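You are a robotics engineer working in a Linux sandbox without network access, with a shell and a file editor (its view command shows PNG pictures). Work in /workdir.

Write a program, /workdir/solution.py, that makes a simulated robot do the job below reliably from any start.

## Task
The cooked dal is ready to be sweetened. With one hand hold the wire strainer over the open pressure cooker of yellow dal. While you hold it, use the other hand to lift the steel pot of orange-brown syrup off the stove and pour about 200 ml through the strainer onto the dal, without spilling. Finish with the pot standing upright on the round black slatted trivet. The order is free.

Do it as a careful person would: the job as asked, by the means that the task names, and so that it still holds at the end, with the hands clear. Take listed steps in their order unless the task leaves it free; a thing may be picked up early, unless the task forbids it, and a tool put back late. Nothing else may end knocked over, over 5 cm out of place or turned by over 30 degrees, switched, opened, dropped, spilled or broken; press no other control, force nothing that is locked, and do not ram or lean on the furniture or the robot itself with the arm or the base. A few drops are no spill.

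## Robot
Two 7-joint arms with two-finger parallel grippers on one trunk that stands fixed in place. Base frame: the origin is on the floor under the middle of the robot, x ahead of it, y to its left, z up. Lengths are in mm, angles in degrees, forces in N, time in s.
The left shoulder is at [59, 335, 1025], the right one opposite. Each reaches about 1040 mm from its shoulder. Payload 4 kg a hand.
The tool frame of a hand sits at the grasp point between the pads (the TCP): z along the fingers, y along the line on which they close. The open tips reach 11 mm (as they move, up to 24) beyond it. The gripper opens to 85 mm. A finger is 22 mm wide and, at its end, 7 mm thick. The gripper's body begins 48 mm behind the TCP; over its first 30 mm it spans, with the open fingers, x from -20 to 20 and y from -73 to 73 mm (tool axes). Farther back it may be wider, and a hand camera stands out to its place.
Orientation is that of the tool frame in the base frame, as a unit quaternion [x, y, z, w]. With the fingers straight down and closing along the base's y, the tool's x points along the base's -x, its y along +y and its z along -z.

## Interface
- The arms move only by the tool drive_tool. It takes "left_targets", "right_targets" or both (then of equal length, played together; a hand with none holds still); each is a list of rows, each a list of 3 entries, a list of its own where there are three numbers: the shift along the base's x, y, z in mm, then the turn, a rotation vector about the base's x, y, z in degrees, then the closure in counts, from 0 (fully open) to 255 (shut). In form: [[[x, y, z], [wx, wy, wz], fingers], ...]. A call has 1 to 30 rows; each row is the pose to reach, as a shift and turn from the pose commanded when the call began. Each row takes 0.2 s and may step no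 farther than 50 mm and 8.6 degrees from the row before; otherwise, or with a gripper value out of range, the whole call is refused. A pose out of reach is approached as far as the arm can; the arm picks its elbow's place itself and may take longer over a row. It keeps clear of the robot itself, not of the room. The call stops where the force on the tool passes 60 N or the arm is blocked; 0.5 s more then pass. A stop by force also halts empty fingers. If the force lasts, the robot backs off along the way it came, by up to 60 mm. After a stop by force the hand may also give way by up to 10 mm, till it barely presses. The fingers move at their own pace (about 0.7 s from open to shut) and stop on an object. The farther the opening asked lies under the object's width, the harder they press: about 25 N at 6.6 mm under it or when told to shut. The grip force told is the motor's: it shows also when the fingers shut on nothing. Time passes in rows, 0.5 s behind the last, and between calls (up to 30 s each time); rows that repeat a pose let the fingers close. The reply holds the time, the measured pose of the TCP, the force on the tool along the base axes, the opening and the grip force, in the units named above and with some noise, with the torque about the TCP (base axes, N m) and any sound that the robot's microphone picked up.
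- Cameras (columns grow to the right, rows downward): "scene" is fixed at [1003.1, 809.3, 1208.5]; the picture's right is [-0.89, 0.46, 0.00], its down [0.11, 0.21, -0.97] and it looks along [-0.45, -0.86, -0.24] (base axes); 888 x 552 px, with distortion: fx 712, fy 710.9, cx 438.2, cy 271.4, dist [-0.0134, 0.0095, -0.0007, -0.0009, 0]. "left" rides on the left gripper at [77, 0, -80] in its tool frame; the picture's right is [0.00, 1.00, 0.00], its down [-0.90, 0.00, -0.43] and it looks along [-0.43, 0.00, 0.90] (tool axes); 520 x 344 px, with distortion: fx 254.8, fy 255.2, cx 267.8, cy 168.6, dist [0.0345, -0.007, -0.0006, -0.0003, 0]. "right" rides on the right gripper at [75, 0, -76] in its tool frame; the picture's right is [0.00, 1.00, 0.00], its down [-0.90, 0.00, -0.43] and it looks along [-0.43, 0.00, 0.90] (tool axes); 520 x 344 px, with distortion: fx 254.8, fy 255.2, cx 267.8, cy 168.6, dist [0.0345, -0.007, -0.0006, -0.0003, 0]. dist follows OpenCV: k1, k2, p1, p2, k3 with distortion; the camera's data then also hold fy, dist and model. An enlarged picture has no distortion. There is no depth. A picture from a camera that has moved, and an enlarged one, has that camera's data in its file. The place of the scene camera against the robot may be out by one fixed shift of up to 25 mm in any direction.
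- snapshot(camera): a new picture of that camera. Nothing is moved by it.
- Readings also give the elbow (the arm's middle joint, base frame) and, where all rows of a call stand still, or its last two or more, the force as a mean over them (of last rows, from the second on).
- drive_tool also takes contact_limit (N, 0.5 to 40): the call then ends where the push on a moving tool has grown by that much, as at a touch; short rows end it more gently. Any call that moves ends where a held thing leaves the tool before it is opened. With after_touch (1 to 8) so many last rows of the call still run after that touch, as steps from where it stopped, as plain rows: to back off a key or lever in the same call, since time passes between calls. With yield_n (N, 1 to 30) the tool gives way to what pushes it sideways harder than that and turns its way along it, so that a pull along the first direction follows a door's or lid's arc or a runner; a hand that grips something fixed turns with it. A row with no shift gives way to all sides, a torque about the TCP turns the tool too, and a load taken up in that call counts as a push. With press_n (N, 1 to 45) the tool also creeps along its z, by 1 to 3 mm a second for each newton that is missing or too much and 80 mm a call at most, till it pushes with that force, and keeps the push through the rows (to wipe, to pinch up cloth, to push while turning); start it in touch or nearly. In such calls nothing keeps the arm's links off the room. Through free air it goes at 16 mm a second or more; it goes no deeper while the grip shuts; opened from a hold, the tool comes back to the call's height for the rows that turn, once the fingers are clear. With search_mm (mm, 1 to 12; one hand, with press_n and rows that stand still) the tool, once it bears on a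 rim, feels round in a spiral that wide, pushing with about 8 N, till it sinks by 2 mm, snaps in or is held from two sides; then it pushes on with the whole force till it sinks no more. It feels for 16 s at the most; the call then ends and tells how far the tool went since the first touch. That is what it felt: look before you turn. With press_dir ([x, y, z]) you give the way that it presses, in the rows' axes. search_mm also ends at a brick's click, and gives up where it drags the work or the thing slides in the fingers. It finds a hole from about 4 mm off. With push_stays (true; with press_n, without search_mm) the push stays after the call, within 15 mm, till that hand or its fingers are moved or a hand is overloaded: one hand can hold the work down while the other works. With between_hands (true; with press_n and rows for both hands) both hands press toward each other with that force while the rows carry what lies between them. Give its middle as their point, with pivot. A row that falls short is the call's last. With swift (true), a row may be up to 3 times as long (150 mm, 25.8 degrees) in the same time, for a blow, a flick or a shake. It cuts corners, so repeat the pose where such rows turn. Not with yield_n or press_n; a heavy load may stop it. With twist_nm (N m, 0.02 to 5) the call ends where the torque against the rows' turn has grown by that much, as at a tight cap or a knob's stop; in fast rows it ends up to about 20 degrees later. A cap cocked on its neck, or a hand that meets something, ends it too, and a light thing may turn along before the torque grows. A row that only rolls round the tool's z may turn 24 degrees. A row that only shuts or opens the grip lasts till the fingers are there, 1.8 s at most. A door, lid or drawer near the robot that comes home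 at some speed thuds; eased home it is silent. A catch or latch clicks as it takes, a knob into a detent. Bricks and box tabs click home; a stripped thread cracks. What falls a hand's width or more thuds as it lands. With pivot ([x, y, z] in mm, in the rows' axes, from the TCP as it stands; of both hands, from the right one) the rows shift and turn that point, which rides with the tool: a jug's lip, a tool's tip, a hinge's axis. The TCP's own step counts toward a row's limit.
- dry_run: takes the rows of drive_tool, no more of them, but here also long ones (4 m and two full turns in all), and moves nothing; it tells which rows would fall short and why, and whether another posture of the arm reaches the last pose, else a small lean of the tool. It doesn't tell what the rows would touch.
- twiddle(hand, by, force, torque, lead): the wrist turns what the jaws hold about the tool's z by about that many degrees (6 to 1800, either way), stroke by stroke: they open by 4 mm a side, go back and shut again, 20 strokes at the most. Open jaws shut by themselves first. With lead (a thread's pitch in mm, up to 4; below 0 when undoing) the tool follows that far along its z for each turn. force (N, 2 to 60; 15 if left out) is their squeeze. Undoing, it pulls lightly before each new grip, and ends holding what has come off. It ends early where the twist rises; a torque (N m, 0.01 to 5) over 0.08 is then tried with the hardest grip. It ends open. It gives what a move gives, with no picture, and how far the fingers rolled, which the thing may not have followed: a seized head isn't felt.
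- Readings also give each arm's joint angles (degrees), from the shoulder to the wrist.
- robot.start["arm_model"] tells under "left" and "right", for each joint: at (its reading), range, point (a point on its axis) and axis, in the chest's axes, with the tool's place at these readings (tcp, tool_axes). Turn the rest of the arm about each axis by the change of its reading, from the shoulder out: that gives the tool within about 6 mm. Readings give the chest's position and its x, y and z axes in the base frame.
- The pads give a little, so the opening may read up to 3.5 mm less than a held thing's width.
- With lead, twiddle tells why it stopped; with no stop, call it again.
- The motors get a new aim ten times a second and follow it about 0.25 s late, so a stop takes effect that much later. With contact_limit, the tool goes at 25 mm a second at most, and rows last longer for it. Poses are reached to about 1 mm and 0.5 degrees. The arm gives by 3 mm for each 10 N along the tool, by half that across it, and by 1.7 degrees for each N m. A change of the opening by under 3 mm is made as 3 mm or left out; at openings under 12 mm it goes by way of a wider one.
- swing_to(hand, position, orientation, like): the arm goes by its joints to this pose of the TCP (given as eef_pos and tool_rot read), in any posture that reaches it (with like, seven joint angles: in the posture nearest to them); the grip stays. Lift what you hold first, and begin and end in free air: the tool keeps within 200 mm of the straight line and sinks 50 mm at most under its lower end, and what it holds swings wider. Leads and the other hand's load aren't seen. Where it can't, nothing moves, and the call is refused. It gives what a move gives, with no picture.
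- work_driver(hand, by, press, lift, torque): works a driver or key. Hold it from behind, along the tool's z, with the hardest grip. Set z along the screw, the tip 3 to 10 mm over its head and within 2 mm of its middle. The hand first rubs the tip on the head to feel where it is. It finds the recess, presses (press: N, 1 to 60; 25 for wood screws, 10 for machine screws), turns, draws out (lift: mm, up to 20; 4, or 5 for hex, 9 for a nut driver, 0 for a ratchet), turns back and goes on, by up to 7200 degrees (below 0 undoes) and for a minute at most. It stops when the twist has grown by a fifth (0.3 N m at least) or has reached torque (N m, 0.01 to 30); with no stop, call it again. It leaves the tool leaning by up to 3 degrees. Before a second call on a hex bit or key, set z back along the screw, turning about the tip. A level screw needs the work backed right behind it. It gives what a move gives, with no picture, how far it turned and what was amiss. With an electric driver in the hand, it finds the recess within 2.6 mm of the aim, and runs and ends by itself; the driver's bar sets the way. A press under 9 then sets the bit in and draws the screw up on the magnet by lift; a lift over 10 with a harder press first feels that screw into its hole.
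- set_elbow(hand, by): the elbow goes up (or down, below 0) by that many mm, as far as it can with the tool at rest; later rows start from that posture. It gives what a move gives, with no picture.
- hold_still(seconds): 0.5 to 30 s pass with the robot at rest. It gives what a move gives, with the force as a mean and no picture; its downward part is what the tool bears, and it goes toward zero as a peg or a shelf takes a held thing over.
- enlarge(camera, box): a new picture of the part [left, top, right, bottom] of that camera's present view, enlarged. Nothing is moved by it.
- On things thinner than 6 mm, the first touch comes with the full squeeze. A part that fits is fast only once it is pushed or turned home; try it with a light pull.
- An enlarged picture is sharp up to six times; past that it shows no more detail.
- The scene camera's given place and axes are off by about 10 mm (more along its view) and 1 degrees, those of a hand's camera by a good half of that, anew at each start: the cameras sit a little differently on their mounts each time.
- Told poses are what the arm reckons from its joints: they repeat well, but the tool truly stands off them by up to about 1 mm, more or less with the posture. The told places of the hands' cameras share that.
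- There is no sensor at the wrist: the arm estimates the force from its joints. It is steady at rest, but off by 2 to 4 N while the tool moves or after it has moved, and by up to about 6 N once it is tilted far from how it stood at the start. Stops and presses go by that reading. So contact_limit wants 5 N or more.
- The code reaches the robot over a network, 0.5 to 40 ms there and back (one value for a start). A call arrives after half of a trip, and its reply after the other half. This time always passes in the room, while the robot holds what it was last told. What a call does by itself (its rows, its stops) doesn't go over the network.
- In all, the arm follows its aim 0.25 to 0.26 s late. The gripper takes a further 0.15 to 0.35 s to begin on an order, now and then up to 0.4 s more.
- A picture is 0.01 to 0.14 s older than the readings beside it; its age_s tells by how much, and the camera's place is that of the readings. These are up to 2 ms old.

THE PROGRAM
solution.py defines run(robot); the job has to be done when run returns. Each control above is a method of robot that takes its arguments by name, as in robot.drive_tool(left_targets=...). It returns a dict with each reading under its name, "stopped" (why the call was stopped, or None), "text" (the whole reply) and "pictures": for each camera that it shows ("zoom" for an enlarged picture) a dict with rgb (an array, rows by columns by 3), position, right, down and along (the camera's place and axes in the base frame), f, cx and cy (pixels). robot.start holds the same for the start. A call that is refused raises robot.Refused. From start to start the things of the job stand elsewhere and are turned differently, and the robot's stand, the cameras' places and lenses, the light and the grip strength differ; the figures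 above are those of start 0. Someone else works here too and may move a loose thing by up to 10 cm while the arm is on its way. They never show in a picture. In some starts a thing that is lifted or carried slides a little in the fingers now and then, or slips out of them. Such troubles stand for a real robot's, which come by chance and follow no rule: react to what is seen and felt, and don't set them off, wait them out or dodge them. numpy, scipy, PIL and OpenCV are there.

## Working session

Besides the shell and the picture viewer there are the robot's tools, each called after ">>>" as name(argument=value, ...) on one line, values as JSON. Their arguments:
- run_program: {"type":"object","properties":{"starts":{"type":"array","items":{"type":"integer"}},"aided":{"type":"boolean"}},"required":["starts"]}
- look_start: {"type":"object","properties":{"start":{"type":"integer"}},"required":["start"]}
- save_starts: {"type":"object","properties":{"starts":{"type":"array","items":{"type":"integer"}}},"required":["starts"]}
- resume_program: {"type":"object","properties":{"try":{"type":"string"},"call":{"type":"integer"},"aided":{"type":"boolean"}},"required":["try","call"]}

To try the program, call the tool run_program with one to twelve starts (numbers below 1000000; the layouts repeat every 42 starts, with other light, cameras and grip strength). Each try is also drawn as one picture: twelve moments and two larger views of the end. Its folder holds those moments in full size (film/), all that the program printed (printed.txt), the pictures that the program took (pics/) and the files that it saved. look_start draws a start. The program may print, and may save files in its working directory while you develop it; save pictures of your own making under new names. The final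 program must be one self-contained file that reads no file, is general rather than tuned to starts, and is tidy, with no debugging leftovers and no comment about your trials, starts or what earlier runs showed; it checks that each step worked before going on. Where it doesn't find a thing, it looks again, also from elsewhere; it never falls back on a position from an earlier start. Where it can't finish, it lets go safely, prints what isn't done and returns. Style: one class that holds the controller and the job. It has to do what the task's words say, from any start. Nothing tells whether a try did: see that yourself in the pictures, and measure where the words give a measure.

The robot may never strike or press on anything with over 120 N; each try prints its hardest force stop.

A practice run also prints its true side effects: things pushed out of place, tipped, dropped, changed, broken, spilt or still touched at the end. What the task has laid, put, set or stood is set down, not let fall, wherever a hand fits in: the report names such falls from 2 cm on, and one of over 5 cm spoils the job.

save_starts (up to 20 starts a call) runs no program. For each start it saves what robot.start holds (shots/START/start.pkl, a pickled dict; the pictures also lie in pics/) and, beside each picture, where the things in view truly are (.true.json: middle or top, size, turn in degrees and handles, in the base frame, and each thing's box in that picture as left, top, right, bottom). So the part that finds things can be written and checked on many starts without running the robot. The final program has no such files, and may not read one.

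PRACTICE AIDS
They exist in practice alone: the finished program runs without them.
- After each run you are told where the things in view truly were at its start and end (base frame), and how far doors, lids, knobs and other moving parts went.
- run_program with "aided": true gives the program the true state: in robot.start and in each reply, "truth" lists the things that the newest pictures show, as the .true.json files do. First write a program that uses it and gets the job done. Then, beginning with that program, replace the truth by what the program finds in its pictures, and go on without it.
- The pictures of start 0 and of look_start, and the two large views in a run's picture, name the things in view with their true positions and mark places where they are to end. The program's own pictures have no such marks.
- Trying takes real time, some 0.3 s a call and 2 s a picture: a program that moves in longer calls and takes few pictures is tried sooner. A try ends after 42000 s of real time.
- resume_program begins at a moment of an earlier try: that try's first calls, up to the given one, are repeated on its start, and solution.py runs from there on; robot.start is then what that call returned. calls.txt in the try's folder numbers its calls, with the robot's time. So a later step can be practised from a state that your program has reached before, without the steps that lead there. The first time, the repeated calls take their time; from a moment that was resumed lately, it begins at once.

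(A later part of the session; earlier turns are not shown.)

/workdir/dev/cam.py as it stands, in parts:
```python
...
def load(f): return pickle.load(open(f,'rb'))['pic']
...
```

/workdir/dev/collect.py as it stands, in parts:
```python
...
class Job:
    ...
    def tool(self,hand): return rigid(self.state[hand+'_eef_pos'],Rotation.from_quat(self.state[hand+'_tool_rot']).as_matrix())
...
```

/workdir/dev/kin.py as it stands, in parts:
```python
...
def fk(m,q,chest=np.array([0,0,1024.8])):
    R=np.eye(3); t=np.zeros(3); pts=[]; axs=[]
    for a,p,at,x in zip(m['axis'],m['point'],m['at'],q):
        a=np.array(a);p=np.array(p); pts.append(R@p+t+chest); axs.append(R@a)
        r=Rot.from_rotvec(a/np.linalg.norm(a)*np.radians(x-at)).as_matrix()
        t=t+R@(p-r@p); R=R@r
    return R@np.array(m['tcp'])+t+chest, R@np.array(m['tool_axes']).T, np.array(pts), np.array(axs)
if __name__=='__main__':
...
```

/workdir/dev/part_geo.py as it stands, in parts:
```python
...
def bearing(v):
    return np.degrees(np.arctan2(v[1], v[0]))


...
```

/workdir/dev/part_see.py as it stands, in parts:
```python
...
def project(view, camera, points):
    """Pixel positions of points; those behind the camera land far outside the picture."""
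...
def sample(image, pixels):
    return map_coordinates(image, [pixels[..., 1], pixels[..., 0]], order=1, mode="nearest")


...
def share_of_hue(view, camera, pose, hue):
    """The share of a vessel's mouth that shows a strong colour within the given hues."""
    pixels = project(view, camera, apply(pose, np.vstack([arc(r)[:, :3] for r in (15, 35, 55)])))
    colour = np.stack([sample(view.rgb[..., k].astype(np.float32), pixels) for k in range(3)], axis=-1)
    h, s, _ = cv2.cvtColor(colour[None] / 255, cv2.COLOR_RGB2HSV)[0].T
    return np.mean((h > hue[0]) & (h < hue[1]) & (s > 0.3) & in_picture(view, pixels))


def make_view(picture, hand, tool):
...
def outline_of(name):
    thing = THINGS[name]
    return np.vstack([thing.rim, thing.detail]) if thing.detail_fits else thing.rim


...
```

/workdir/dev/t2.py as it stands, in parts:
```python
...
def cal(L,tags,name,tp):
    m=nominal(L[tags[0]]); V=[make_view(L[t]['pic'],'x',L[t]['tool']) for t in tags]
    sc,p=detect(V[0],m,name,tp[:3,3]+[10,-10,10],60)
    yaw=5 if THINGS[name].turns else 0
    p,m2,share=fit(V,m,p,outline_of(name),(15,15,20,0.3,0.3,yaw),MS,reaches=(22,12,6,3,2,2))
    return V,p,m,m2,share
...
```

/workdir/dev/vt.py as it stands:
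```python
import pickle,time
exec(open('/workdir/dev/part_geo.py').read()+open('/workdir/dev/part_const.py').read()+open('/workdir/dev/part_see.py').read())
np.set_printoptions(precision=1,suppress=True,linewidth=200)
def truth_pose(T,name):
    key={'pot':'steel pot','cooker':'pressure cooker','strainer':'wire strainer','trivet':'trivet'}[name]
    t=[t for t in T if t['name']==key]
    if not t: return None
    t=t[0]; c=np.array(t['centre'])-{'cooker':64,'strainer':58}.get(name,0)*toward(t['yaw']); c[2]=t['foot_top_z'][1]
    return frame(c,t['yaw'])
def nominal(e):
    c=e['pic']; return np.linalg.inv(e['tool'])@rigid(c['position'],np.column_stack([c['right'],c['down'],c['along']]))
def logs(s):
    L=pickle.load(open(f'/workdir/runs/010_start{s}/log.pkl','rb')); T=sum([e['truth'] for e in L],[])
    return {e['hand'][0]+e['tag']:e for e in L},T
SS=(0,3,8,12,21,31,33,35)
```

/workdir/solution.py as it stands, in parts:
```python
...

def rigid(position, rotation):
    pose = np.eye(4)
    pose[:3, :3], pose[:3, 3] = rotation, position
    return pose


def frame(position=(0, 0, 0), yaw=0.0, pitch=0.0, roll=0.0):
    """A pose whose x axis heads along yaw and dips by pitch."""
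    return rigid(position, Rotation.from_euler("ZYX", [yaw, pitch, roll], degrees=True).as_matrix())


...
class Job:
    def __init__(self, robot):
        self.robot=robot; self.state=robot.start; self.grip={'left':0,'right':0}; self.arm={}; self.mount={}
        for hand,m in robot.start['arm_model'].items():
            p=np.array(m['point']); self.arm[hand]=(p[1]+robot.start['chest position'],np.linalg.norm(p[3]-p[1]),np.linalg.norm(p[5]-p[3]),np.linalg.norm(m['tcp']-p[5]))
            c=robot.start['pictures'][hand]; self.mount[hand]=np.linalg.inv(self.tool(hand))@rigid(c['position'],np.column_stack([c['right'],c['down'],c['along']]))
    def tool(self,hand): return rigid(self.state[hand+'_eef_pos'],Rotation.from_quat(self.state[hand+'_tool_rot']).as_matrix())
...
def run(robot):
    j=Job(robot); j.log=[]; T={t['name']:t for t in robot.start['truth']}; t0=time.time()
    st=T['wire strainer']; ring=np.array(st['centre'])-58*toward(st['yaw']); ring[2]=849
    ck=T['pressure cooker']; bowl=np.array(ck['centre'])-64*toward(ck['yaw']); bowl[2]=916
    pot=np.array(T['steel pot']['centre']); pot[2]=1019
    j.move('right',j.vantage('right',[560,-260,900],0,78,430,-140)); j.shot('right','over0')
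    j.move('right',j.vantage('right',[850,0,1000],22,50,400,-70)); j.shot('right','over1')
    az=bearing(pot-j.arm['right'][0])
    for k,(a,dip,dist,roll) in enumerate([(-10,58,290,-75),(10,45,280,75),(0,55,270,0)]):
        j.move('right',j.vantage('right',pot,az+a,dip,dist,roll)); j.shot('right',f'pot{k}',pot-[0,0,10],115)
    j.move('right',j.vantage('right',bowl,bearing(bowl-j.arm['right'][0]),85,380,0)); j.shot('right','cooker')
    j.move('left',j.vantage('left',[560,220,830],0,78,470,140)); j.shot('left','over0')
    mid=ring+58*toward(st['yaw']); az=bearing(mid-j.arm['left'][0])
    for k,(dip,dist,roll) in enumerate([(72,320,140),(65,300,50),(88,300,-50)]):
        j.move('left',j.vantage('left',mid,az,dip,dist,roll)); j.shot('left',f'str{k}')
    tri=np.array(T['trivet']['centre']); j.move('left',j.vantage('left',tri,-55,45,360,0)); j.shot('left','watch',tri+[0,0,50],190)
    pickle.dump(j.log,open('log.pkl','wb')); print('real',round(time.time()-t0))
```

View /workdir/dev/o.png

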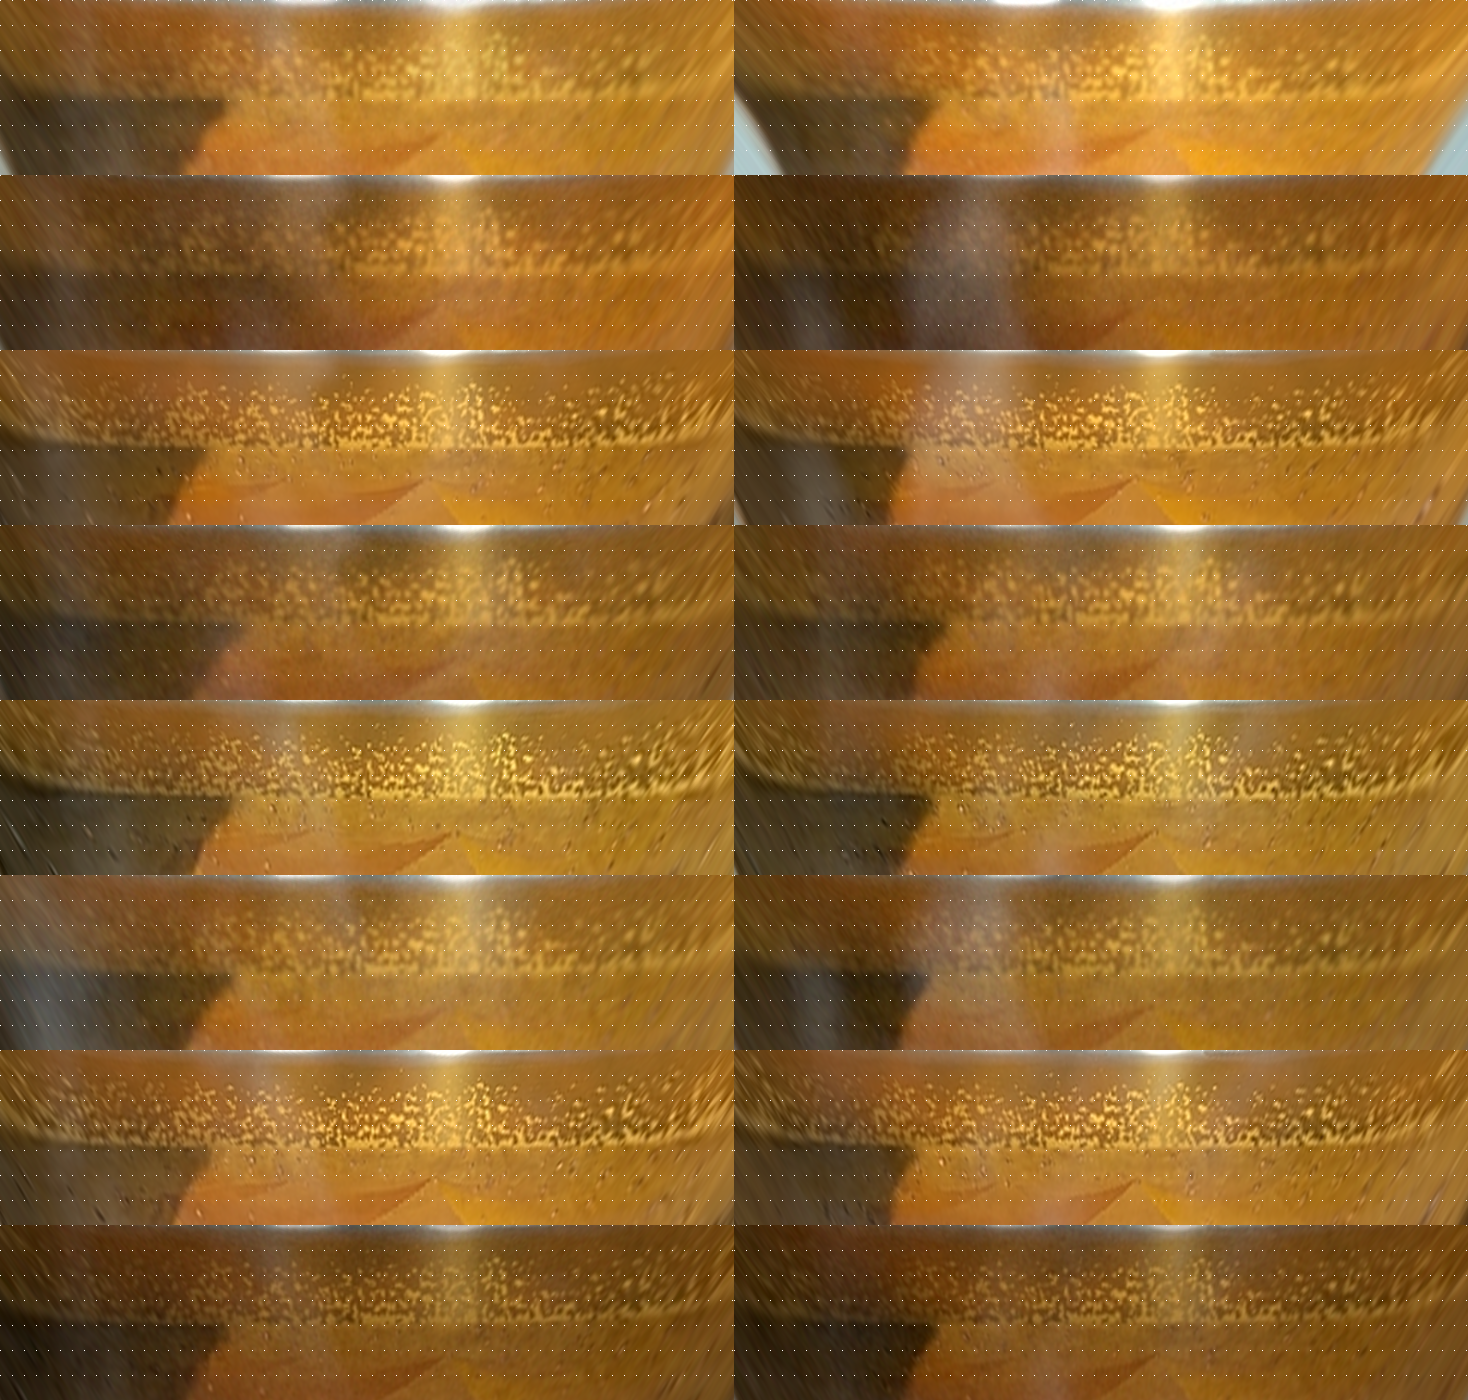

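```bash
cd /workdir; cat > dev/t5.py <<'E'
exec(open('/workdir/dev/t2.py').read().split('if __name__')[0])
ims=[]
for s in SS:
    L,T=logs(s); V,p,m,m2,_=cal(L,['rpot2','rpot0','rpot1'],'pot',truth_pose(T,'pot')); res=[]
    h=np.arange(-20,-65,-0.2); Q=[fit([v],m2,p,outline_of('pot'),(3,3,3,0,0,0),reaches=(3,2))[0] for v in V]
    for r in np.arange(67,74,0.25):
        tot=0
        for v,q in zip(V,Q):
            c=v.tool@m2; az=bearing(q[:3,3]-c[:3,3]); a=np.radians(az+np.arange(100,-100,-0.5))
            P=q[:3,3]+np.stack([r*np.cos(a)[None]+0*h[:,None],r*np.sin(a)[None]+0*h[:,None],h[:,None]+0*a[None]],-1)
            im=sample(np.log(v.rgb[...,:2].astype(np.float32).sum(-1)+10),project(v,c,P))
            tot=tot-gaussian_filter1d(im.mean(1),3,order=1,mode='nearest')/0.2
        res.append((tot.max()/3,r,h[tot.argmax()]))
    print(s,np.round(max(res),3).tolist(),[round(x[2],1) for x in res if x[1]==70.5])
    if s in (8,21,33):
        tp=truth_pose(T,'pot')[:3,3]
        for tag in ('rpot0','rover1'):
            e=L[tag]; v=make_view(e['pic'],'x',e['tool']); g=np.arange(250,-250,-1.0)
            P=np.stack(np.meshgrid(tp[0]-40+g,tp[1]+g,[900.],indexing='ij'),-1)[:,:,0]
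            uv=project(v,v.tool@m2,P).astype(np.float32); im=cv2.remap(v.rgb,uv[...,0],uv[...,1],cv2.INTER_CUBIC); im=(255*(im/255)**0.5).astype(np.uint8)
            im[210+150,::8]=[255,0,0]; im[::8,250-135]=[255,0,0]; ims.append(im)
cv2.imwrite('/workdir/dev/o.png',np.vstack([np.hstack(ims[0::2]),np.hstack(ims[1::2])])[...,::-1])
E
python3 dev/t5.py
```

```text
0 [0.029, 70.75, -41.8] [np.float64(-41.4)]
3 [0.038, 70.25, -40.8] [np.float64(-41.2)]
8 [0.051, 71.0, -41.4] [np.float64(-40.4)]
12 [0.034, 70.5, -41.0] [np.float64(-41.0)]
21 [0.048, 71.25, -42.0] [np.float64(-40.4)]
31 [0.036, 70.75, -41.8] [np.float64(-41.2)]
33 [0.059, 71.0, -41.2] [np.float64(-40.2)]
35 [0.045, 70.5, -40.8] [np.float64(-40.8)]
```

View /workdir/dev/o.png

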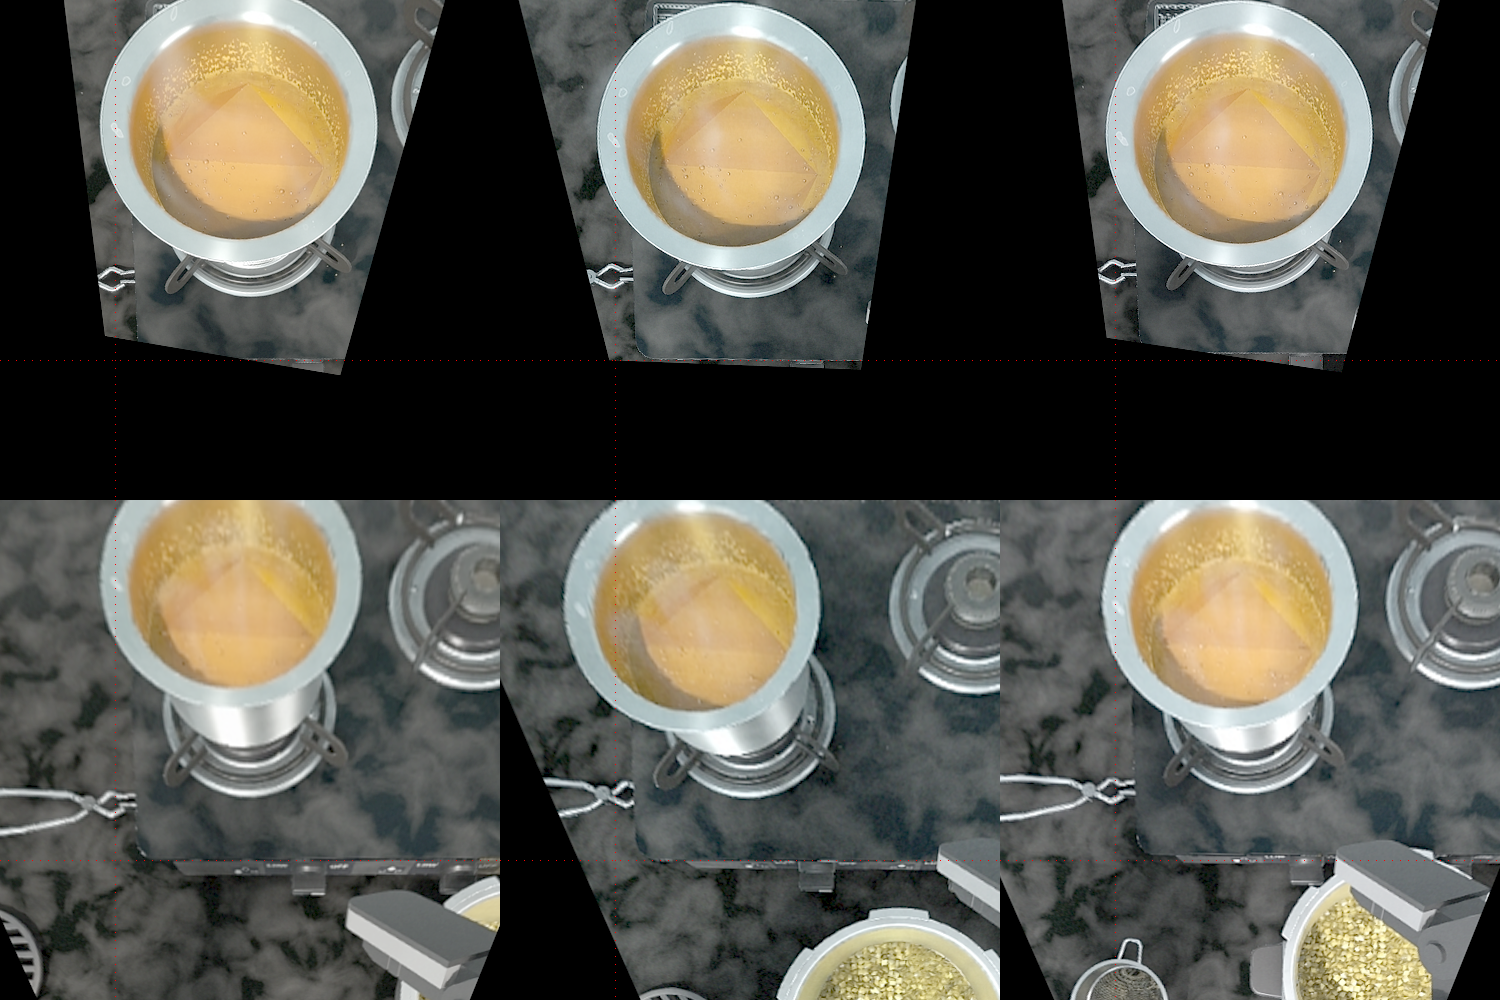

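```bash
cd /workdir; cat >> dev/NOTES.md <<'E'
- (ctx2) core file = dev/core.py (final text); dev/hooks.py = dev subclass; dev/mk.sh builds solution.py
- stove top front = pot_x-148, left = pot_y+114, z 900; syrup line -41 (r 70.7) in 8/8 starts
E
cat > dev/core.py <<'E'
"""Strains about 200 ml of syrup from the pot onto the dal and leaves the pot on the trivet.

The left hand holds the strainer and the right hand the pot. Things are found by fitting their
outlines to the pictures of the hand cameras, whose mounts are calibrated on the way. The amount
is set by how far the pot is tilted and is checked by the syrup's level in the pot.
Lengths are in mm and angles in degrees; poses are 4 x 4 matrices in the base frame.
"""
from itertools import product
from types import SimpleNamespace

import cv2
import numpy as np
from numpy.linalg import inv, norm
from scipy.ndimage import gaussian_filter1d, map_coordinates, maximum_filter
from scipy.optimize import brentq
from scipy.spatial.transform import Rotation

WANTED_ML = 200.0
ATTEMPTS = 4
USUAL_WORKTOP = 800.0

POT_RADIUS, POT_HEIGHT, POT_BORE, POT_FLOOR = 90.0, 74.0, 70.7, -72.5
POT_WEIR = (72.0, -3.0)  # radius and height of the edge that the syrup has to pass
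COOKER_RADIUS, COOKER_HEIGHT = 124.0, 116.0
STRAINER_RADIUS, STRAINER_HEIGHT = 56.7, 49.0
TRIVET_RADIUS, TRIVET_HEIGHT = 76.5, 15.0
STOVE_BOX = np.array([[-150.0, -700.0, -300.0], [300.0, 116.0, -115.0]])  # from the rim of the pot on it

# Shift and turn of one row, and the number of rows over which a move gathers and loses speed.
BRISK, CARRY, GENTLE, CREEP = (46.0, 8.0, 2), (26.0, 4.0, 4), (10.0, 2.0, 2), (2.5, 0.6, 1)
POURING = (5.0, 0.25, 1)
OPEN, AJAR, SHUT = 0, 90, 255

# Spheres (x, y, z, radius) that cover a hand in its tool frame.
HAND = np.array([
    [0, 0, 0, 20], [0, 30, -50, 30], [0, -30, -50, 30], [0, 0, -90, 42], [0, 0, -135, 44], [0, 0, -180, 48],
    [0, 0, -240, 48], [0, 0, -310, 55], [80, 0, -88, 32], [-45, 0, -110, 26], [55, 22, -178, 32], [55, -22, -178, 32]],
    dtype=float)
UP = np.array([0.0, 0.0, 1.0])


# Geometry

def unit(v):
    return v / norm(v, axis=-1, keepdims=True)


def toward(azimuth):
    a = np.radians(azimuth)
    return np.array([np.cos(a), np.sin(a), 0.0])


def bearing(v):
    return np.degrees(np.arctan2(v[1], v[0]))


def wrap(angle):
    return (angle + 180.0) % 360.0 - 180.0


def angle_between(a, b):
    return np.degrees(np.arctan2(norm(np.cross(a, b)), np.dot(a, b)))


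def rigid(position, rotation):
    pose = np.eye(4)
    pose[:3, :3], pose[:3, 3] = rotation, position
    return pose


def frame(position=(0, 0, 0), yaw=0.0, pitch=0.0, roll=0.0):
    """A pose whose x axis heads along yaw and dips by pitch."""
    return rigid(position, Rotation.from_euler("ZYX", [yaw, pitch, roll], degrees=True).as_matrix())


def rotation(vector):
    return Rotation.from_rotvec(vector, degrees=True).as_matrix()


def turn_between(a, b):
    """The rotation vector, in base axes, that takes pose a to pose b."""
    return Rotation.from_matrix(b[:3, :3] @ a[:3, :3].T).as_rotvec(degrees=True)


def swing(a, b):
    """The shortest rotation that takes direction a to direction b."""
    axis = np.cross(a, b)
    return rotation(axis / max(norm(axis), 1e-9) * angle_between(a, b))


def nudge(step):
    return rigid(step[:3], rotation(step[3:]))


def shifted(pose, by):
    return rigid(pose[:3, 3] + by, pose[:3, :3])


def backed(pose, by):
    return shifted(pose, -by * pose[:3, 2])


def apply(pose, points):
    return np.asarray(points, float) @ pose[:3, :3].T + pose[:3, 3]


def distance(a, b):
    return norm(a[:3, 3] - b[:3, 3])


def tilt_of(pose):
    return angle_between(pose[:3, 2], UP)


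def camera_bearing(tool):
    """The side on which the hand's camera would be if the fingers were swung to point down."""
    return bearing(swing(tool[:3, 2], -UP) @ tool[:3, 0])


def box_gap(points, low, high):
    return norm(np.maximum(np.maximum(low - points, points - high), 0), axis=1)


def drum_gap(points, top, radius):
    beside = np.maximum(norm(points[:, :2] - top[:2], axis=1) - radius, 0)
    return np.hypot(beside, np.maximum(points[:, 2] - top[2], 0))


def spheres_gap(a, b):
    return np.min(norm(a[:, None, :3] - b[None, :, :3], axis=2) - a[:, None, 3] - b[None, :, 3])


def placed(pose, spheres):
    return np.column_stack([apply(pose, spheres[:, :3]), spheres[:, 3]])


def paced(path, pace):
    """One pose a row along a closely spaced path, starting and ending softly."""
    shift, turn, ramp = pace
    steps = [max(distance(a, b) / shift, norm(turn_between(a, b)) / turn, 1e-6) for a, b in zip(path, path[1:])]
    done = np.r_[0, np.cumsum(steps)]
    count = int(np.ceil(done[-1])) + ramp - 1
    speeds = np.minimum(np.minimum(np.arange(1, count + 1), np.arange(count, 0, -1)), ramp)
    rows = []
    for index in np.interp(np.cumsum(speeds) / speeds.sum() * done[-1], done, np.arange(len(path))):
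        i = min(int(index), len(path) - 2)
        a, b, part = path[i], path[i + 1], index - i
        rows.append(rigid(a[:3, 3] + part * (b - a)[:3, 3], rotation(part * turn_between(a, b)) @ a[:3, :3]))
    return rows


# Grips and pouring

def pot_grip(steep, lean, depth=42.5):
    """The tool in the pot's frame, whose x axis points from the grip to the pouring lip.

    The fingers clamp flange and wall slantwise, which wedges the pot against drooping;
    their lean along the rim brings the wrist nearer to the robot.
    """
    slant = frame(pitch=steep)
    inward, across, along = slant[:3, 0], slant[:3, 2], np.array([0.0, -1.0, 0.0])
    cos, sin = np.cos(np.radians(lean)), np.sin(np.radians(lean))
    z, x = cos * inward + sin * along, cos * along - sin * inward
    width = 18.5 * across[0] - 4.0 * across[2] + 1.5
    tip = np.array([-POT_RADIUS, 0.0, -1.0]) + depth * inward + 7.0 * along
    return rigid(tip - 24.0 * z + 11.0 * x + across * width / 2, np.column_stack([x, np.cross(z, x), z]))


def strainer_grip(lean):
    """The tool in the strainer's frame: on the plate at the handle's root, the camera over the handle."""
    return backed(frame((78.0, 0, 0), pitch=lean, roll=180.0), 6.0)


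def pouring_pose(ring, heading, tilt):
    """The pot with its lip just short of the ring's middle and its base just above the ring."""
    a = np.radians(tilt)
    lip = ring - 15.0 * toward(heading) + (16.0 + POT_HEIGHT * np.cos(a) - 22.0 * np.sin(a)) * UP
    return frame(lip, heading, tilt) @ frame((-POT_RADIUS, 0, 0))


def volume_at_level(level):
    return np.pi * POT_BORE ** 2 * (level - POT_FLOOR) / 1000


def volume_at_tilt(tilt):
    """What the pot can hold (ml) when it is tilted."""
    x = np.linspace(-POT_BORE, POT_BORE, 201)
    depth = np.maximum(POT_WEIR[1] - POT_FLOOR + (x - POT_WEIR[0]) * np.tan(np.radians(tilt)), 0)
    return np.sum(2 * np.sqrt(np.maximum(POT_BORE ** 2 - x ** 2, 0)) * depth) * (x[1] - x[0]) / 1000


def tilt_for_volume(volume):
    return brentq(lambda tilt: volume_at_tilt(tilt) - np.clip(volume, 40, volume_at_tilt(1)), 0, 85)


# Outlines: rows of an edge point and the direction from its bright to its dark side

def arc(radius, start=0.0, end=360.0, height=0.0, outward=1.0, spacing=5.0):
    count = max(2, int(np.radians(end - start) * radius / spacing))
    out = np.array([toward(start + (end - start) * (i + 0.5) / count) for i in range(count)])
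    return np.hstack([radius * out + height * UP, outward * out])


def bar(start, end, half_width, height=0.0, spacing=5.0):
    start, end = np.array([*start, height]), np.array([*end, height])
    count = max(2, int(norm(end - start) / spacing))
    middle = start + np.outer((np.arange(count) + 0.5) / count, end - start)
    side = np.tile(np.cross(UP, unit(end - start)), (count, 1))
    return np.vstack([np.hstack([middle + half_width * s, s]) for s in (side, -side)])


def wires(*corners):
    """A bent wire and its mirror image."""
    return np.vstack([bar((a[0], s * a[1]), (b[0], s * b[1]), 1.75, -1.0)
                      for a, b in zip(corners, corners[1:]) for s in (1, -1)])


def slat(offset):
    half = np.sqrt(TRIVET_RADIUS ** 2 - offset ** 2) - 16
    return bar((-half, offset), (half, offset), 4.0, spacing=9.0)


# A thing's frame lies in the middle of its round top, with x along its handle or slats.
HANDLE = wires((103, 5.7), (131, 13.5), (185, 14.7), (194, 5))
THINGS = {
    "pot": SimpleNamespace(
        height=220.0, hue=(15, 40), turns=0, rim=arc(POT_RADIUS + 0.7, height=-0.5, spacing=3.0),
        detail=arc(73.2, height=-5.0, outward=-1.0)),
    "cooker": SimpleNamespace(
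        height=COOKER_HEIGHT, hue=(40, 70), turns=360, rim=arc(102.8, height=-2.0, outward=-1.0),
        detail=np.vstack([arc(122.3, a - 10, a + 10) for a in range(30, 360, 60)]
                         + [arc(115.0, a - 13, a + 13, -1.0) for a in range(60, 360, 60)]
                         + [arc(124.0, -7, 7, -5.0, spacing=2.0), bar((150, 0), (255, 0), 14.0, -14.0)])),
    "strainer": SimpleNamespace(
        height=STRAINER_HEIGHT, hue=None, turns=360, rim=arc(STRAINER_RADIUS, 10, 350, -0.5),
        detail=np.vstack([bar((60, 0), (87, 0), 6.5), HANDLE, wires((-60, 11.5), (-77, 9.7))])),
    "trivet": SimpleNamespace(
        height=TRIVET_HEIGHT, hue=None, turns=180, rim=arc(TRIVET_RADIUS + 0.4),
        detail=np.vstack([slat(18.5 * k) for k in range(-3, 4)])),
}
BODIES = {
    "pot": np.array([[0, 0, -37, 80]] + [[*70 * toward(a)[:2], -8, 22] for a in range(0, 360, 30)], dtype=float),
    "strainer": np.array([[0, 0, -10, 58], [-65, 0, 0, 16], [130, 0, 0, 18], [180, 0, 0, 18]], dtype=float),
}


def outline_of(name):
    thing = THINGS[name]
    return np.vstack([thing.rim, thing.detail]) if thing.turns else thing.rim


# Pictures

def make_view(picture, tool):
    """A picture with what the fits need; steel stands out best from food and worktop in blue."""
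    rgb = np.asarray(picture["rgb"])
    grey = rgb[..., 2].astype(np.float32)
    return SimpleNamespace(
        tool=tool, rgb=rgb, grey=grey, slope=np.gradient(cv2.GaussianBlur(grey, (0, 0), 1.0))[::-1],
        focal=np.array([picture["f"], picture.get("fy", picture["f"])]),
        centre=np.array([picture["cx"], picture["cy"]]), dist=np.array(picture.get("dist", np.zeros(5))))


def project(view, camera, points):
    """Pixel positions of points; those far off the camera's axis land outside the picture."""
    local = (points - camera[:3, 3]) @ camera[:3, :3]
    flat = np.clip(local[..., :2] / np.maximum(local[..., 2:], 1.0), -1.5, 1.5)
    x, y = flat[..., 0], flat[..., 1]
    k1, k2, p1, p2, k3 = view.dist
    r2 = x * x + y * y
    gain = 1 + r2 * (k1 + r2 * (k2 + r2 * k3))
    x, y = x * gain + 2 * p1 * x * y + p2 * (r2 + 2 * x * x), y * gain + p1 * (r2 + 2 * y * y) + 2 * p2 * x * y
    return np.stack([x, y], axis=-1) * view.focal + view.centre


def in_picture(view, pixels):
    return ((pixels >= 3) & (pixels < np.array(view.grey.shape[::-1]) - 4)).all(axis=-1)


def sample(image, pixels):
    return map_coordinates(image, [pixels[..., 1], pixels[..., 0]], order=1, mode="nearest")


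def projected_edges(view, camera, pose, outline):
    """Where an outline lies in a picture, its bright-to-dark directions there, and the pixels per mm."""
    points, normals = apply(pose, outline[:, :3]), outline[:, 3:] @ pose[:3, :3].T
    pixels = project(view, camera, points)
    along = project(view, camera, points + np.cross(pose[:3, 2], normals)) - pixels
    across = np.column_stack([along[:, 1], -along[:, 0]]) + 1e-9
    side = np.sum(across * (project(view, camera, points + normals) - pixels), axis=1)
    zoom = view.focal[0] / np.median(norm(points - camera[:3, 3], axis=1))
    return pixels, unit(across) * np.where(side < 0, -1, 1)[:, None], zoom


def snap_to_edges(view, camera, pose, outline, reach):
    """Finds the strongest edge within reach of each point of an outline."""
    pixels, normals, zoom = projected_edges(view, camera, pose, outline)
    reach = max(2.0, reach * zoom)
    steps = np.arange(-reach, reach + 0.1, 0.2)
    profile = sample(view.grey, pixels[:, None] + steps[:, None] * normals[:, None])
    slope = -gaussian_filter1d(profile, 4.0, order=1, mode="nearest") / 0.2
    peaks = np.where(slope == maximum_filter(slope, (1, 5)), slope, 0)
    best = np.argmax(peaks * (1 - 0.3 * (steps / reach) ** 2), axis=1)
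    strength = peaks[np.arange(len(best)), best]
    shown = in_picture(view, pixels)
    good = shown & (strength > 2.5) & (np.abs(steps[best]) < reach - 0.5)
    return SimpleNamespace(good=good, shown=shown.sum(), at=(pixels + steps[best, None] * normals)[good], zoom=zoom,
                           normals=normals[good], weights=strength[good] / (strength[good] + 8.0))


def fit(views, mount, pose, outline, spread, mount_spread=(), reaches=(6, 3, 2)):
    """Moves a thing's pose, and the camera's mount if it has a spread, till the outline lies on edges.

    A spread tells by how much each of three shifts and three turns may be off.
    Returns the pose, the mount and the least share of the outline that any view shows on an edge.
    """
    spreads = np.r_[spread, mount_spread]

    def moved(terms):
        step = terms * spreads
        return pose @ nudge(step[:6]), mount @ nudge(step[6:]) if len(mount_spread) else mount

    def misses(terms):
        thing, on_tool = moved(terms)
        points = apply(thing, outline[:, :3])
        return [np.sum((project(view, view.tool @ on_tool, points[e.good]) - e.at) * e.normals, axis=1) / e.zoom
                for view, e in zip(views, edges)]

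    terms = np.zeros(len(spreads))
    for reach in reaches:
        thing, on_tool = moved(terms)
        edges = [snap_to_edges(view, view.tool @ on_tool, thing, outline, reach) for view in views]
        weights = np.concatenate([e.weights for e in edges]) * 20 / len(outline)
        for _ in range(4):
            miss = np.concatenate(misses(terms))
            slopes = np.array([(np.concatenate(misses(terms + 1e-3 * d)) - miss) / 1e-3 for d in np.eye(len(terms))])
            trusted = slopes * weights / (1 + (miss / (0.3 * reach)) ** 2)
            terms -= np.linalg.solve(trusted @ slopes.T + np.eye(len(terms)), trusted @ miss + terms)
    share = min(np.sum(np.abs(m) < 1.5) / max(e.shown, len(outline) / 4) for m, e in zip(misses(terms), edges))
    return (*moved(terms), share)


def round_things(view, camera, rim, around, half):
    """Likely middles of level rims within half of a place and near its height, best first."""
    cell, sizes = 2.5, np.arange(0.84, 1.17, 0.02)
    ticks = np.arange(-half - 130, half + 130.1, cell)
    grid = around + np.stack(np.meshgrid(ticks, ticks, [0.0], indexing="ij"), axis=-1)[:, :, 0]
    pixels = project(view, camera, grid)
    blur = max(0.5, 0.4 * cell * view.focal[0] / norm(around - camera[:3, 3]))
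    top_view = cv2.GaussianBlur(sample(cv2.GaussianBlur(view.grey, (0, 0), blur), pixels), (0, 0), 0.8)
    slope = -np.stack(np.gradient(top_view)) * in_picture(view, pixels)
    field = (slope / (norm(slope, axis=0) + 4.0)).astype(np.float32)
    scores = []
    for size in sizes:
        cells = np.rint(rim[:, :2] * size / cell).astype(int)
        edge = np.abs(cells).max()
        kernel = np.zeros((2 * edge + 1, 2 * edge + 1, 2), np.float32)
        np.add.at(kernel, tuple((cells + edge).T), rim[:, 3:5] / len(rim))
        scores.append(sum(cv2.filter2D(field[k], -1, kernel[..., k], borderType=cv2.BORDER_CONSTANT) for k in (0, 1)))
    best = np.max(scores, axis=0) * (np.abs(grid - around).max(axis=-1) <= half)
    size = sizes[np.argmax(scores, axis=0)]
    peaks = sorted(map(tuple, np.argwhere((best == maximum_filter(best, 15)) & (best > 0.2))), key=lambda p: -best[p])
    return [camera[:3, 3] + (grid[p] - camera[:3, 3]) / size[p] for p in peaks[:6]]


def agreement(view, camera, pose, outline):
    """How well a picture shows an outline, from -1 to 1; parts out of view count as nothing."""
    pixels, normals, _ = projected_edges(view, camera, pose, outline)
    slope = np.column_stack([sample(s, pixels) for s in view.slope])
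    return np.mean(-np.sum(slope * normals, axis=1) / (norm(slope, axis=1) + 2.0) * in_picture(view, pixels))


def share_of_hue(view, camera, pose, hue):
    """The share of a vessel's mouth that shows a strong colour within the given hues."""
    pixels = project(view, camera, apply(pose, np.vstack([arc(r)[:, :3] for r in (15, 35, 55)])))
    colour = np.column_stack([sample(view.rgb[..., k].astype(np.float32), pixels) for k in range(3)])
    h, s, _ = cv2.cvtColor(colour[None] / 255, cv2.COLOR_RGB2HSV)[0].T
    return np.mean((h > hue[0]) & (h < hue[1]) & (s > 0.3) & in_picture(view, pixels))


def detect(view, mount, name, around, half):
    """The pose of a thing that stands within half of a place, or None."""
    thing, camera, best, best_score = THINGS[name], view.tool @ mount, None, 0.4
    for place in round_things(view, camera, thing.rim, around, half):
        pose = fit([view], mount, frame(place), thing.rim, (10, 10, 20, 0, 0, 0), reaches=(4,))[0]
        if thing.hue and share_of_hue(view, camera, pose, thing.hue) < 0.5:
            continue
        if thing.turns:
            dips = (0.0, 14.0) if name == "strainer" else (0.0,)
            poses = [pose @ frame(yaw=yaw, pitch=dip) for yaw in np.arange(0, thing.turns, 2.0) for dip in dips]
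            pose = max(poses, key=lambda p: agreement(view, camera, p, thing.detail))
            spread = (10, 10, 20, 0, tilt_of(pose), 5)
            pose = fit([view], mount, pose, outline_of(name), spread, reaches=(4, 3, 2))[0]
        score = min(agreement(view, camera, pose, part) for part in (thing.rim, thing.detail))
        if score > best_score:
            best, best_score = pose, score
    return best


def syrup_level(views, mount, pots):
    """The height of the syrup's edge on the pot's far wall, in the pot's frame, or None."""
    levels, steps = np.arange(-12.0, -70.0, -0.2), []
    for view, pot in zip(views, pots):
        camera = view.tool @ mount
        away = bearing(-apply(inv(pot), camera[:3, 3]))
        wall = arc(POT_BORE, away - 85, away + 85, spacing=0.7)[:, :3]
        wall[:, 2] = -(wall @ pot[2, :3]) / pot[2, 2]
        pixels = project(view, camera, apply(pot, wall + levels[:, None, None] * UP))
        shade = sample(np.log(view.rgb[..., :2].astype(np.float32).sum(axis=-1) + 10), pixels)
        slope = -gaussian_filter1d(shade, 3, axis=0, order=1, mode="nearest") / 0.2
        steps.append(np.mean(slope * in_picture(view, pixels), axis=1))
    step = np.mean(steps, axis=0)
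    return levels[np.argmax(step)] if step.max() > 0.012 else None


class Job:
    """Drives the robot through the job. A step that goes wrong raises RuntimeError."""

    HAND_OF = {"strainer": "left", "trivet": "left", "pot": "right", "cooker": "right"}

    def __init__(self, robot):
        self.robot, self.readings = robot, robot.start
        self.closure = {"left": OPEN, "right": OPEN}
        self.arm, self.mount = {}, {}
        for hand in self.closure:
            model, camera = robot.start["arm_model"][hand], robot.start["pictures"][hand]
            joints = np.array(model["point"])
            self.arm[hand] = SimpleNamespace(
                shoulder=joints[1] + robot.start["chest position"], upper=norm(joints[3] - joints[1]),
                fore=norm(joints[5] - joints[3]), hand=norm(model["tcp"] - joints[5]),
                sense=-np.sign(np.dot(model["axis"][6], model["tool_axes"][2])))
            axes = np.column_stack([camera["right"], camera["down"], camera["along"]])
            self.mount[hand] = inv(self.tool(hand)) @ rigid(camera["position"], axes)
        self.worktop = USUAL_WORKTOP
        self.place = {}  # where each thing was last seen standing
        self.held = {}  # the pose in its tool's frame of each thing in a hand
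        self.strainer_home = self.burner = self.full_ml = self.plan = None
        self.poured_ml = 0.0

    # The arms

    def tool(self, hand):
        return rigid(self.readings[f"{hand}_eef_pos"], Rotation.from_quat(self.readings[f"{hand}_tool_rot"]).as_matrix())

    def outreach(self, hand, tool):
        """The way from the shoulder to the wrist."""
        return backed(tool, self.arm[hand].hand)[:3, 3] - self.arm[hand].shoulder

    def elbow(self, hand, tool):
        arm, out = self.arm[hand], self.outreach(hand, tool)
        along = np.clip((arm.upper ** 2 - arm.fore ** 2 + out @ out) / (2 * norm(out)), -arm.upper, arm.upper)
        upward = unit(np.cross(np.cross(out, UP), out))
        return arm.shoulder + along * unit(out) + np.sqrt(arm.upper ** 2 - along ** 2) * upward

    def twist(self, hand, tool):
        return wrap(camera_bearing(tool) - bearing(self.outreach(hand, tool)))

    def ease(self, hand, tool):
        """How far a pose is from the arm's limits and from a straight wrist, roughly in mm."""
        out = self.outreach(hand, tool)
        bend = angle_between(self.arm[hand].shoulder + out - self.elbow(hand, tool), tool[:3, 2])
        return min(715 - norm(out), norm(out[:2]) - 230, 3 * (bend - 12), 3 * (112 - bend),
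                   3 * (165 - abs(self.twist(hand, tool))))

    def within_reach(self, hand, tool, near=300.0, far=690.0):
        """The pose shifted level, if need be, so that the wrist is neither too near nor too far."""
        out = self.outreach(hand, tool)
        flat = out * (1, 1, 0)
        wanted = np.clip(norm(flat), near, np.sqrt(max(far ** 2 - out[2] ** 2, near ** 2)))
        return shifted(tool, unit(flat) * wanted - flat)

    def bulk(self, hand, tool):
        """Spheres that cover a hand, its forearm and what it holds."""
        wrist, elbow = self.arm[hand].shoulder + self.outreach(hand, tool), self.elbow(hand, tool)
        forearm = [[*(wrist + part * (elbow - wrist)), 55] for part in (0.25, 0.5, 0.75, 1.0)]
        loads = [placed(tool @ pose, BODIES[name]) for name, pose in self.held.items() if self.HAND_OF[name] == hand]
        return np.vstack([placed(tool, HAND), forearm, *loads])

    def room_gap(self, spheres):
        """The least gap between spheres and the cooker, the stove or the worktop."""
        points, cooker = spheres[:, :3], self.place["cooker"]
        gaps = [points[:, 2] - self.worktop, box_gap(points, *(self.burner + STOVE_BOX)),
                drum_gap(points, cooker[:3, 3], COOKER_RADIUS),
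                box_gap(apply(inv(cooker), points), (-152, -28, -50), (278, 28, -8))]
        return np.min(np.min(gaps, axis=0) - spheres[:, 3])

    def path_to(self, hand, goal):
        """Closely spaced poses to the goal; the hand turns the way round that its last joint allows."""
        start = self.tool(hand)
        ends = [self.outreach(hand, pose) for pose in (start, goal)]
        yaw = wrap(camera_bearing(goal) - camera_bearing(start))
        twist = self.arm[hand].sense * self.readings[f"{hand}_joint angles"][6]
        twist += yaw - wrap(bearing(ends[1]) - bearing(ends[0]))
        if abs(twist) > 190:
            yaw -= 360 * np.sign(twist)
        rest = turn_between(start, frame(yaw=-yaw) @ goal)
        near, far = min(280, *(norm(out[:2]) for out in ends)), max(690, *(norm(out) for out in ends))
        return [self.within_reach(hand, rigid(start[:3, 3] + t * (goal - start)[:3, 3],
                                              rotation(t * yaw * UP) @ rotation(t * rest) @ start[:3, :3]), near, far)
                for t in np.linspace(0, 1, 41)]

    def drive(self, hand, poses, touch=None):
        """Plays poses, one a row. Tells whether it was ended by the touch (N) that was asked for."""
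        base = self.tool(hand)
        limit = {"contact_limit": touch} if touch else {}
        for first in range(0, len(poses), 30):
            rows = [[(pose - base)[:3, 3].tolist(), turn_between(base, pose).tolist(), self.closure[hand]]
                    for pose in poses[first:first + 30]]
            self.readings = self.robot.drive_tool(**{f"{hand}_targets": rows}, **limit)
            self.check_loads()
            if self.readings["stopped"]:
                if touch:
                    return True
                raise RuntimeError(f"the {hand} arm was {self.readings['stopped']}")
            base = poses[first + len(rows) - 1]
        return False

    def move(self, hand, goal, pace=BRISK):
        for _ in range(3):
            self.drive(hand, paced(self.path_to(hand, goal), pace))
            if distance(self.tool(hand), goal) < 5 and norm(turn_between(self.tool(hand), goal)) < 2:
                return
        raise RuntimeError(f"the {hand} arm cannot get to {np.round(goal[:3, 3])}")

    def feel_toward(self, hand, goal, pace, force):
        """Moves till the goal or a touch; returns what is left of the way."""
        self.drive(hand, paced(self.path_to(hand, goal), pace), touch=force)
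        return distance(self.tool(hand), goal)

    def set_fingers(self, hand, *closures):
        self.closure[hand] = closures[-1]
        rows = [[[0, 0, 0], [0, 0, 0], closure] for closure in closures]
        self.readings = self.robot.drive_tool(**{f"{hand}_targets": rows})

    def wait(self, seconds):
        self.readings = self.robot.hold_still(seconds=seconds)
        self.check_loads()

    def has_hold(self, hand):
        return 6.0 < self.readings[f"{hand}_gripper_width"] < 22.0

    def check_loads(self):
        for name in list(self.held):
            if not self.has_hold(self.HAND_OF[name]):
                self.place[name] = self.pose_of(name)
                del self.held[name]
                raise RuntimeError(f"the {name} slipped out of the fingers")

    def rise(self, hand):
        """Takes an empty hand straight up, over everything on the worktop."""
        lift = self.worktop + 290 - self.tool(hand)[2, 3]
        if lift > 5:
            near = min(280, norm(self.outreach(hand, self.tool(hand))[:2]))
            self.move(hand, self.within_reach(hand, shifted(self.tool(hand), lift * UP), near))

    def park(self, hand):
        self.rise(hand)
        shoulder = self.arm[hand].shoulder
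        side = np.sign(shoulder[1])
        twist = np.clip(self.twist(hand, self.tool(hand)), -90, 90)
        place = shoulder * (1, 1, 0) + 400 * toward(15 * side) + (self.worktop + 330) * UP
        self.move(hand, frame(place, 15 * side + twist, roll=180))

    # Looking

    def look(self, hand, at=None, radius=None):
        """A picture from a hand; with a place and a radius, an enlarged one of that part."""
        if at is None:
            return make_view(self.robot.snapshot(camera=hand)["pictures"][hand], self.tool(hand))
        whole = make_view(self.robot.start["pictures"][hand], self.tool(hand))
        camera, size = whole.tool @ self.mount[hand], np.array(whole.grey.shape[::-1])
        pixels = project(whole, camera, at + arc(radius)[:, :3])
        half = size * min(np.max(np.ptp(pixels, axis=0) / size), 1.0) / 2
        middle = np.clip((pixels.min(axis=0) + pixels.max(axis=0)) / 2, half, size - half)
        box = [int(value) for value in (*(middle - half), *(middle + half))]
        return make_view(self.robot.enlarge(camera=hand, box=box)["pictures"]["zoom"], whole.tool)

    def vantage(self, hand, target, side, dip, away, roll, pan=0.0):
        """A tool pose from which the camera has the target in view, above the fingers."""
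        sight = frame(target, bearing(target - self.arm[hand].shoulder) + side, dip, roll) @ frame((-away, 0, 0))
        on_sight = frame(yaw=pan, pitch=10) @ frame(yaw=-90, roll=-90) @ inv(self.mount[hand])
        for _ in range(5):
            tool = sight @ on_sight
            position = sight[:3, 3] + (self.within_reach(hand, tool, near=330.0) - tool)[:3, 3]
            sight = rigid(position, swing(sight[:3, 0], target - position) @ sight[:3, :3])
        return self.within_reach(hand, sight @ on_sight, near=330.0)

    def search(self, hand, *names):
        """Looks over the worktop from one place after another till the things are found."""
        side, missing = np.sign(self.arm[hand].shoulder[1]), set(names)
        lookouts = [(560, 230, 0), (880, 0, 180), (540, 0, 0), (540, 450, 0), (520, -200, 0), (800, 300, 100)]
        if hand == "left":
            lookouts.append(lookouts.pop(1))
        self.rise(hand)
        for x, y, height in lookouts:
            target = np.array([x, side * y, self.worktop + height])
            dip = 50 if height else 80
            self.move(hand, self.vantage(hand, target, 0, dip, 520 - height, 0))
            view = self.look(hand)
            for name in sorted(missing):
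                around = target * (1, 1, 0) + (self.worktop + THINGS[name].height) * UP
                pose = detect(view, self.mount[hand], name, around, 420)
                if pose is not None:
                    self.place[name] = pose
                    missing.remove(name)
            if not missing:
                return
        raise RuntimeError(f"cannot find the {' or the '.join(sorted(missing))}")

    def middle_of(self, name):
        return apply(self.place[name], (58 if name in ("strainer", "cooker") else 0, 0, 0))

    def find(self, hand, name):
        """Takes a close look at a thing where it was last seen, and searches for it if it is gone."""
        self.rise(hand)
        for _ in range(2):
            around = self.middle_of(name)
            around[2] = self.worktop + THINGS[name].height
            self.move(hand, self.vantage(hand, around, 0, 55 if name == "pot" else 80, 370, 0))
            pose = detect(self.look(hand), self.mount[hand], name, around, 220)
            if pose is not None:
                self.place[name] = pose
                return
            self.search(hand, name)
        raise RuntimeError(f"cannot get a good look at the {name}")

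    def stands_still(self, view, hand, name):
        """Whether a thing is where it was last seen; if so, its place is refined."""
        spread = (6, 6, 1, 0, 0, 2 if THINGS[name].turns else 0)
        pose, _, share = fit([view], self.mount[hand], self.place[name], outline_of(name), spread, reaches=(9, 5, 3, 2))
        if share < 0.5 or distance(pose, self.place[name]) > 9:
            return False
        self.place[name] = pose
        return True

    def calibrate(self, hand, name, sights, radius):
        """Fits a camera's mount and a thing's pose to views from several sides, and returns the views."""
        for _ in range(ATTEMPTS):
            views, poses = [], []
            for sight in sights:
                self.move(hand, self.vantage(hand, self.middle_of(name), *sight))
                views.append(self.look(hand, self.middle_of(name), radius))
                poses.append(detect(views[-1], self.mount[hand], name, self.place[name][:3, 3], 60))
            seen = [(view, pose) for view, pose in zip(views, poses) if pose is not None]
            if len(seen) >= 3:
                views, poses = zip(*seen)
                spread = (20, 20, 20, 0.3, 0.3 + tilt_of(poses[0]) / 3, 5 if THINGS[name].turns else 0)
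                start = rigid(np.mean(poses, axis=0)[:3, 3], poses[0][:3, :3])
                pose, mount, share = fit(views, self.mount[hand], start, outline_of(name), spread,
                                         mount_spread=(4, 4, 10, 0.6, 0.6, 0.6), reaches=(22, 12, 6, 3, 2, 2))
                if share > 0.6:
                    self.place[name], self.mount[hand] = pose, mount
                    return views
            self.find(hand, name)
        raise RuntimeError(f"cannot measure where the {name} is")

    def pose_of(self, name):
        return self.tool(self.HAND_OF[name]) @ self.held[name]

    def tool_for(self, name, pose):
        return pose @ inv(self.held[name])

    def check_seat(self, name):
        """Measures how a thing sits in the fingers now, and returns the picture."""
        hand = self.HAND_OF[name]
        view, outline = self.look(hand), HANDLE if name == "strainer" else outline_of(name)
        spread = (4, 1, 4, 2, 6, 1) if name == "strainer" else (8, 8, 8, 4, 4, 0)
        best = (0.45, None)
        for turn in ((0, 0, 0), (0, 7, 0), (0, -7, 0), (7, 0, 0), (-7, 0, 0), (0, 15, 0), (0, -15, 0)):
            guess = view.tool @ rigid((0, 0, 0), rotation(turn)) @ self.held[name]
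            pose, _, share = fit([view], self.mount[hand], guess, outline, spread, reaches=(10, 6, 3, 2))
            if share > best[0] + 0.05:
                best = (share, pose)
            if share > 0.75:
                break
        if best[1] is None:
            raise RuntimeError(f"cannot see how the {name} sits in the fingers")
        self.held[name] = inv(view.tool) @ best[1]
        return view

    def measure_syrup(self, views):
        mount, rim = self.mount["right"], outline_of("pot")
        pots = [self.pose_of("pot") if "pot" in self.held else
                fit([view], mount, self.place["pot"], rim, (3, 3, 3, 0, 0, 0))[0] for view in views]
        level = syrup_level(views, mount, pots)
        return None if level is None else volume_at_level(level)

    # Planning

    def plan_pour(self, held_strainer):
        """Where to hold the strainer and from which side to pour, for the most room between the arms."""
        cooker, options = self.place["cooker"][:3, 3], []
        in_hand = self.held.get("pot", inv(pot_grip(63, 35)))
        for offset, handle in product((0, 15, 30), range(50, 121, 10)):
            ring = cooker + offset * toward(bearing(self.arm["left"].shoulder - cooker)) + 27 * UP
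            hold = frame(ring, handle) @ inv(held_strainer)
            left, left_ease = self.bulk("left", hold), self.ease("left", hold) - 10
            for heading in range(handle - 20, handle + 41, 10):
                tools = [pouring_pose(ring, heading, tilt) @ inv(in_hand) for tilt in (0, 50)]
                margin = min(left_ease, *(self.ease("right", tool) for tool in tools),
                             *(spheres_gap(left[:len(HAND) + 4], self.bulk("right", tool)[:len(HAND) + 4]) - 50
                               for tool in tools))
                options.append((min(margin, 15) + 0.1 * margin - 0.2 * offset - 0.05 * abs(heading - handle),
                                SimpleNamespace(ring=ring, handle=handle, heading=heading, margin=margin)))
        return max(options, key=lambda option: option[0])[1]

    def carry_height(self):
        return self.burner[2] + 28

    def staging(self):
        """The upright pot beside the cooker, in line with its pouring place."""
        place = self.plan.ring - (POT_RADIUS + 130) * toward(self.plan.heading)
        return frame((*place[:2], self.carry_height()), self.plan.heading)

    def strainer_over_cooker(self, lift=0.0):
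        return self.tool_for("strainer", frame(self.plan.ring + lift * UP, self.plan.handle))

    def make_way(self, *tools):
        """Holds the strainer as near over the cooker as the right arm's way through these poses allows."""
        stops = [self.bulk("right", tool) for tool in tools]
        way = np.vstack([a + t * (b - a) for a, b in zip(stops, stops[1:]) for t in np.linspace(0, 1, 8)])
        for aside in range(0, 601, 20):
            goal = self.within_reach("left", shifted(self.strainer_over_cooker(50), (0, aside, 0)), 240.0, 705.0)
            if spheres_gap(self.bulk("left", goal), way) > 70:
                break
        self.lift_to("left", goal[2, 3])
        self.move("left", goal, CARRY)

    def lift_to(self, hand, height):
        tool = self.tool(hand)
        if height > tool[2, 3] + 5:
            near = min(240, norm(self.outreach(hand, tool)[:2]))
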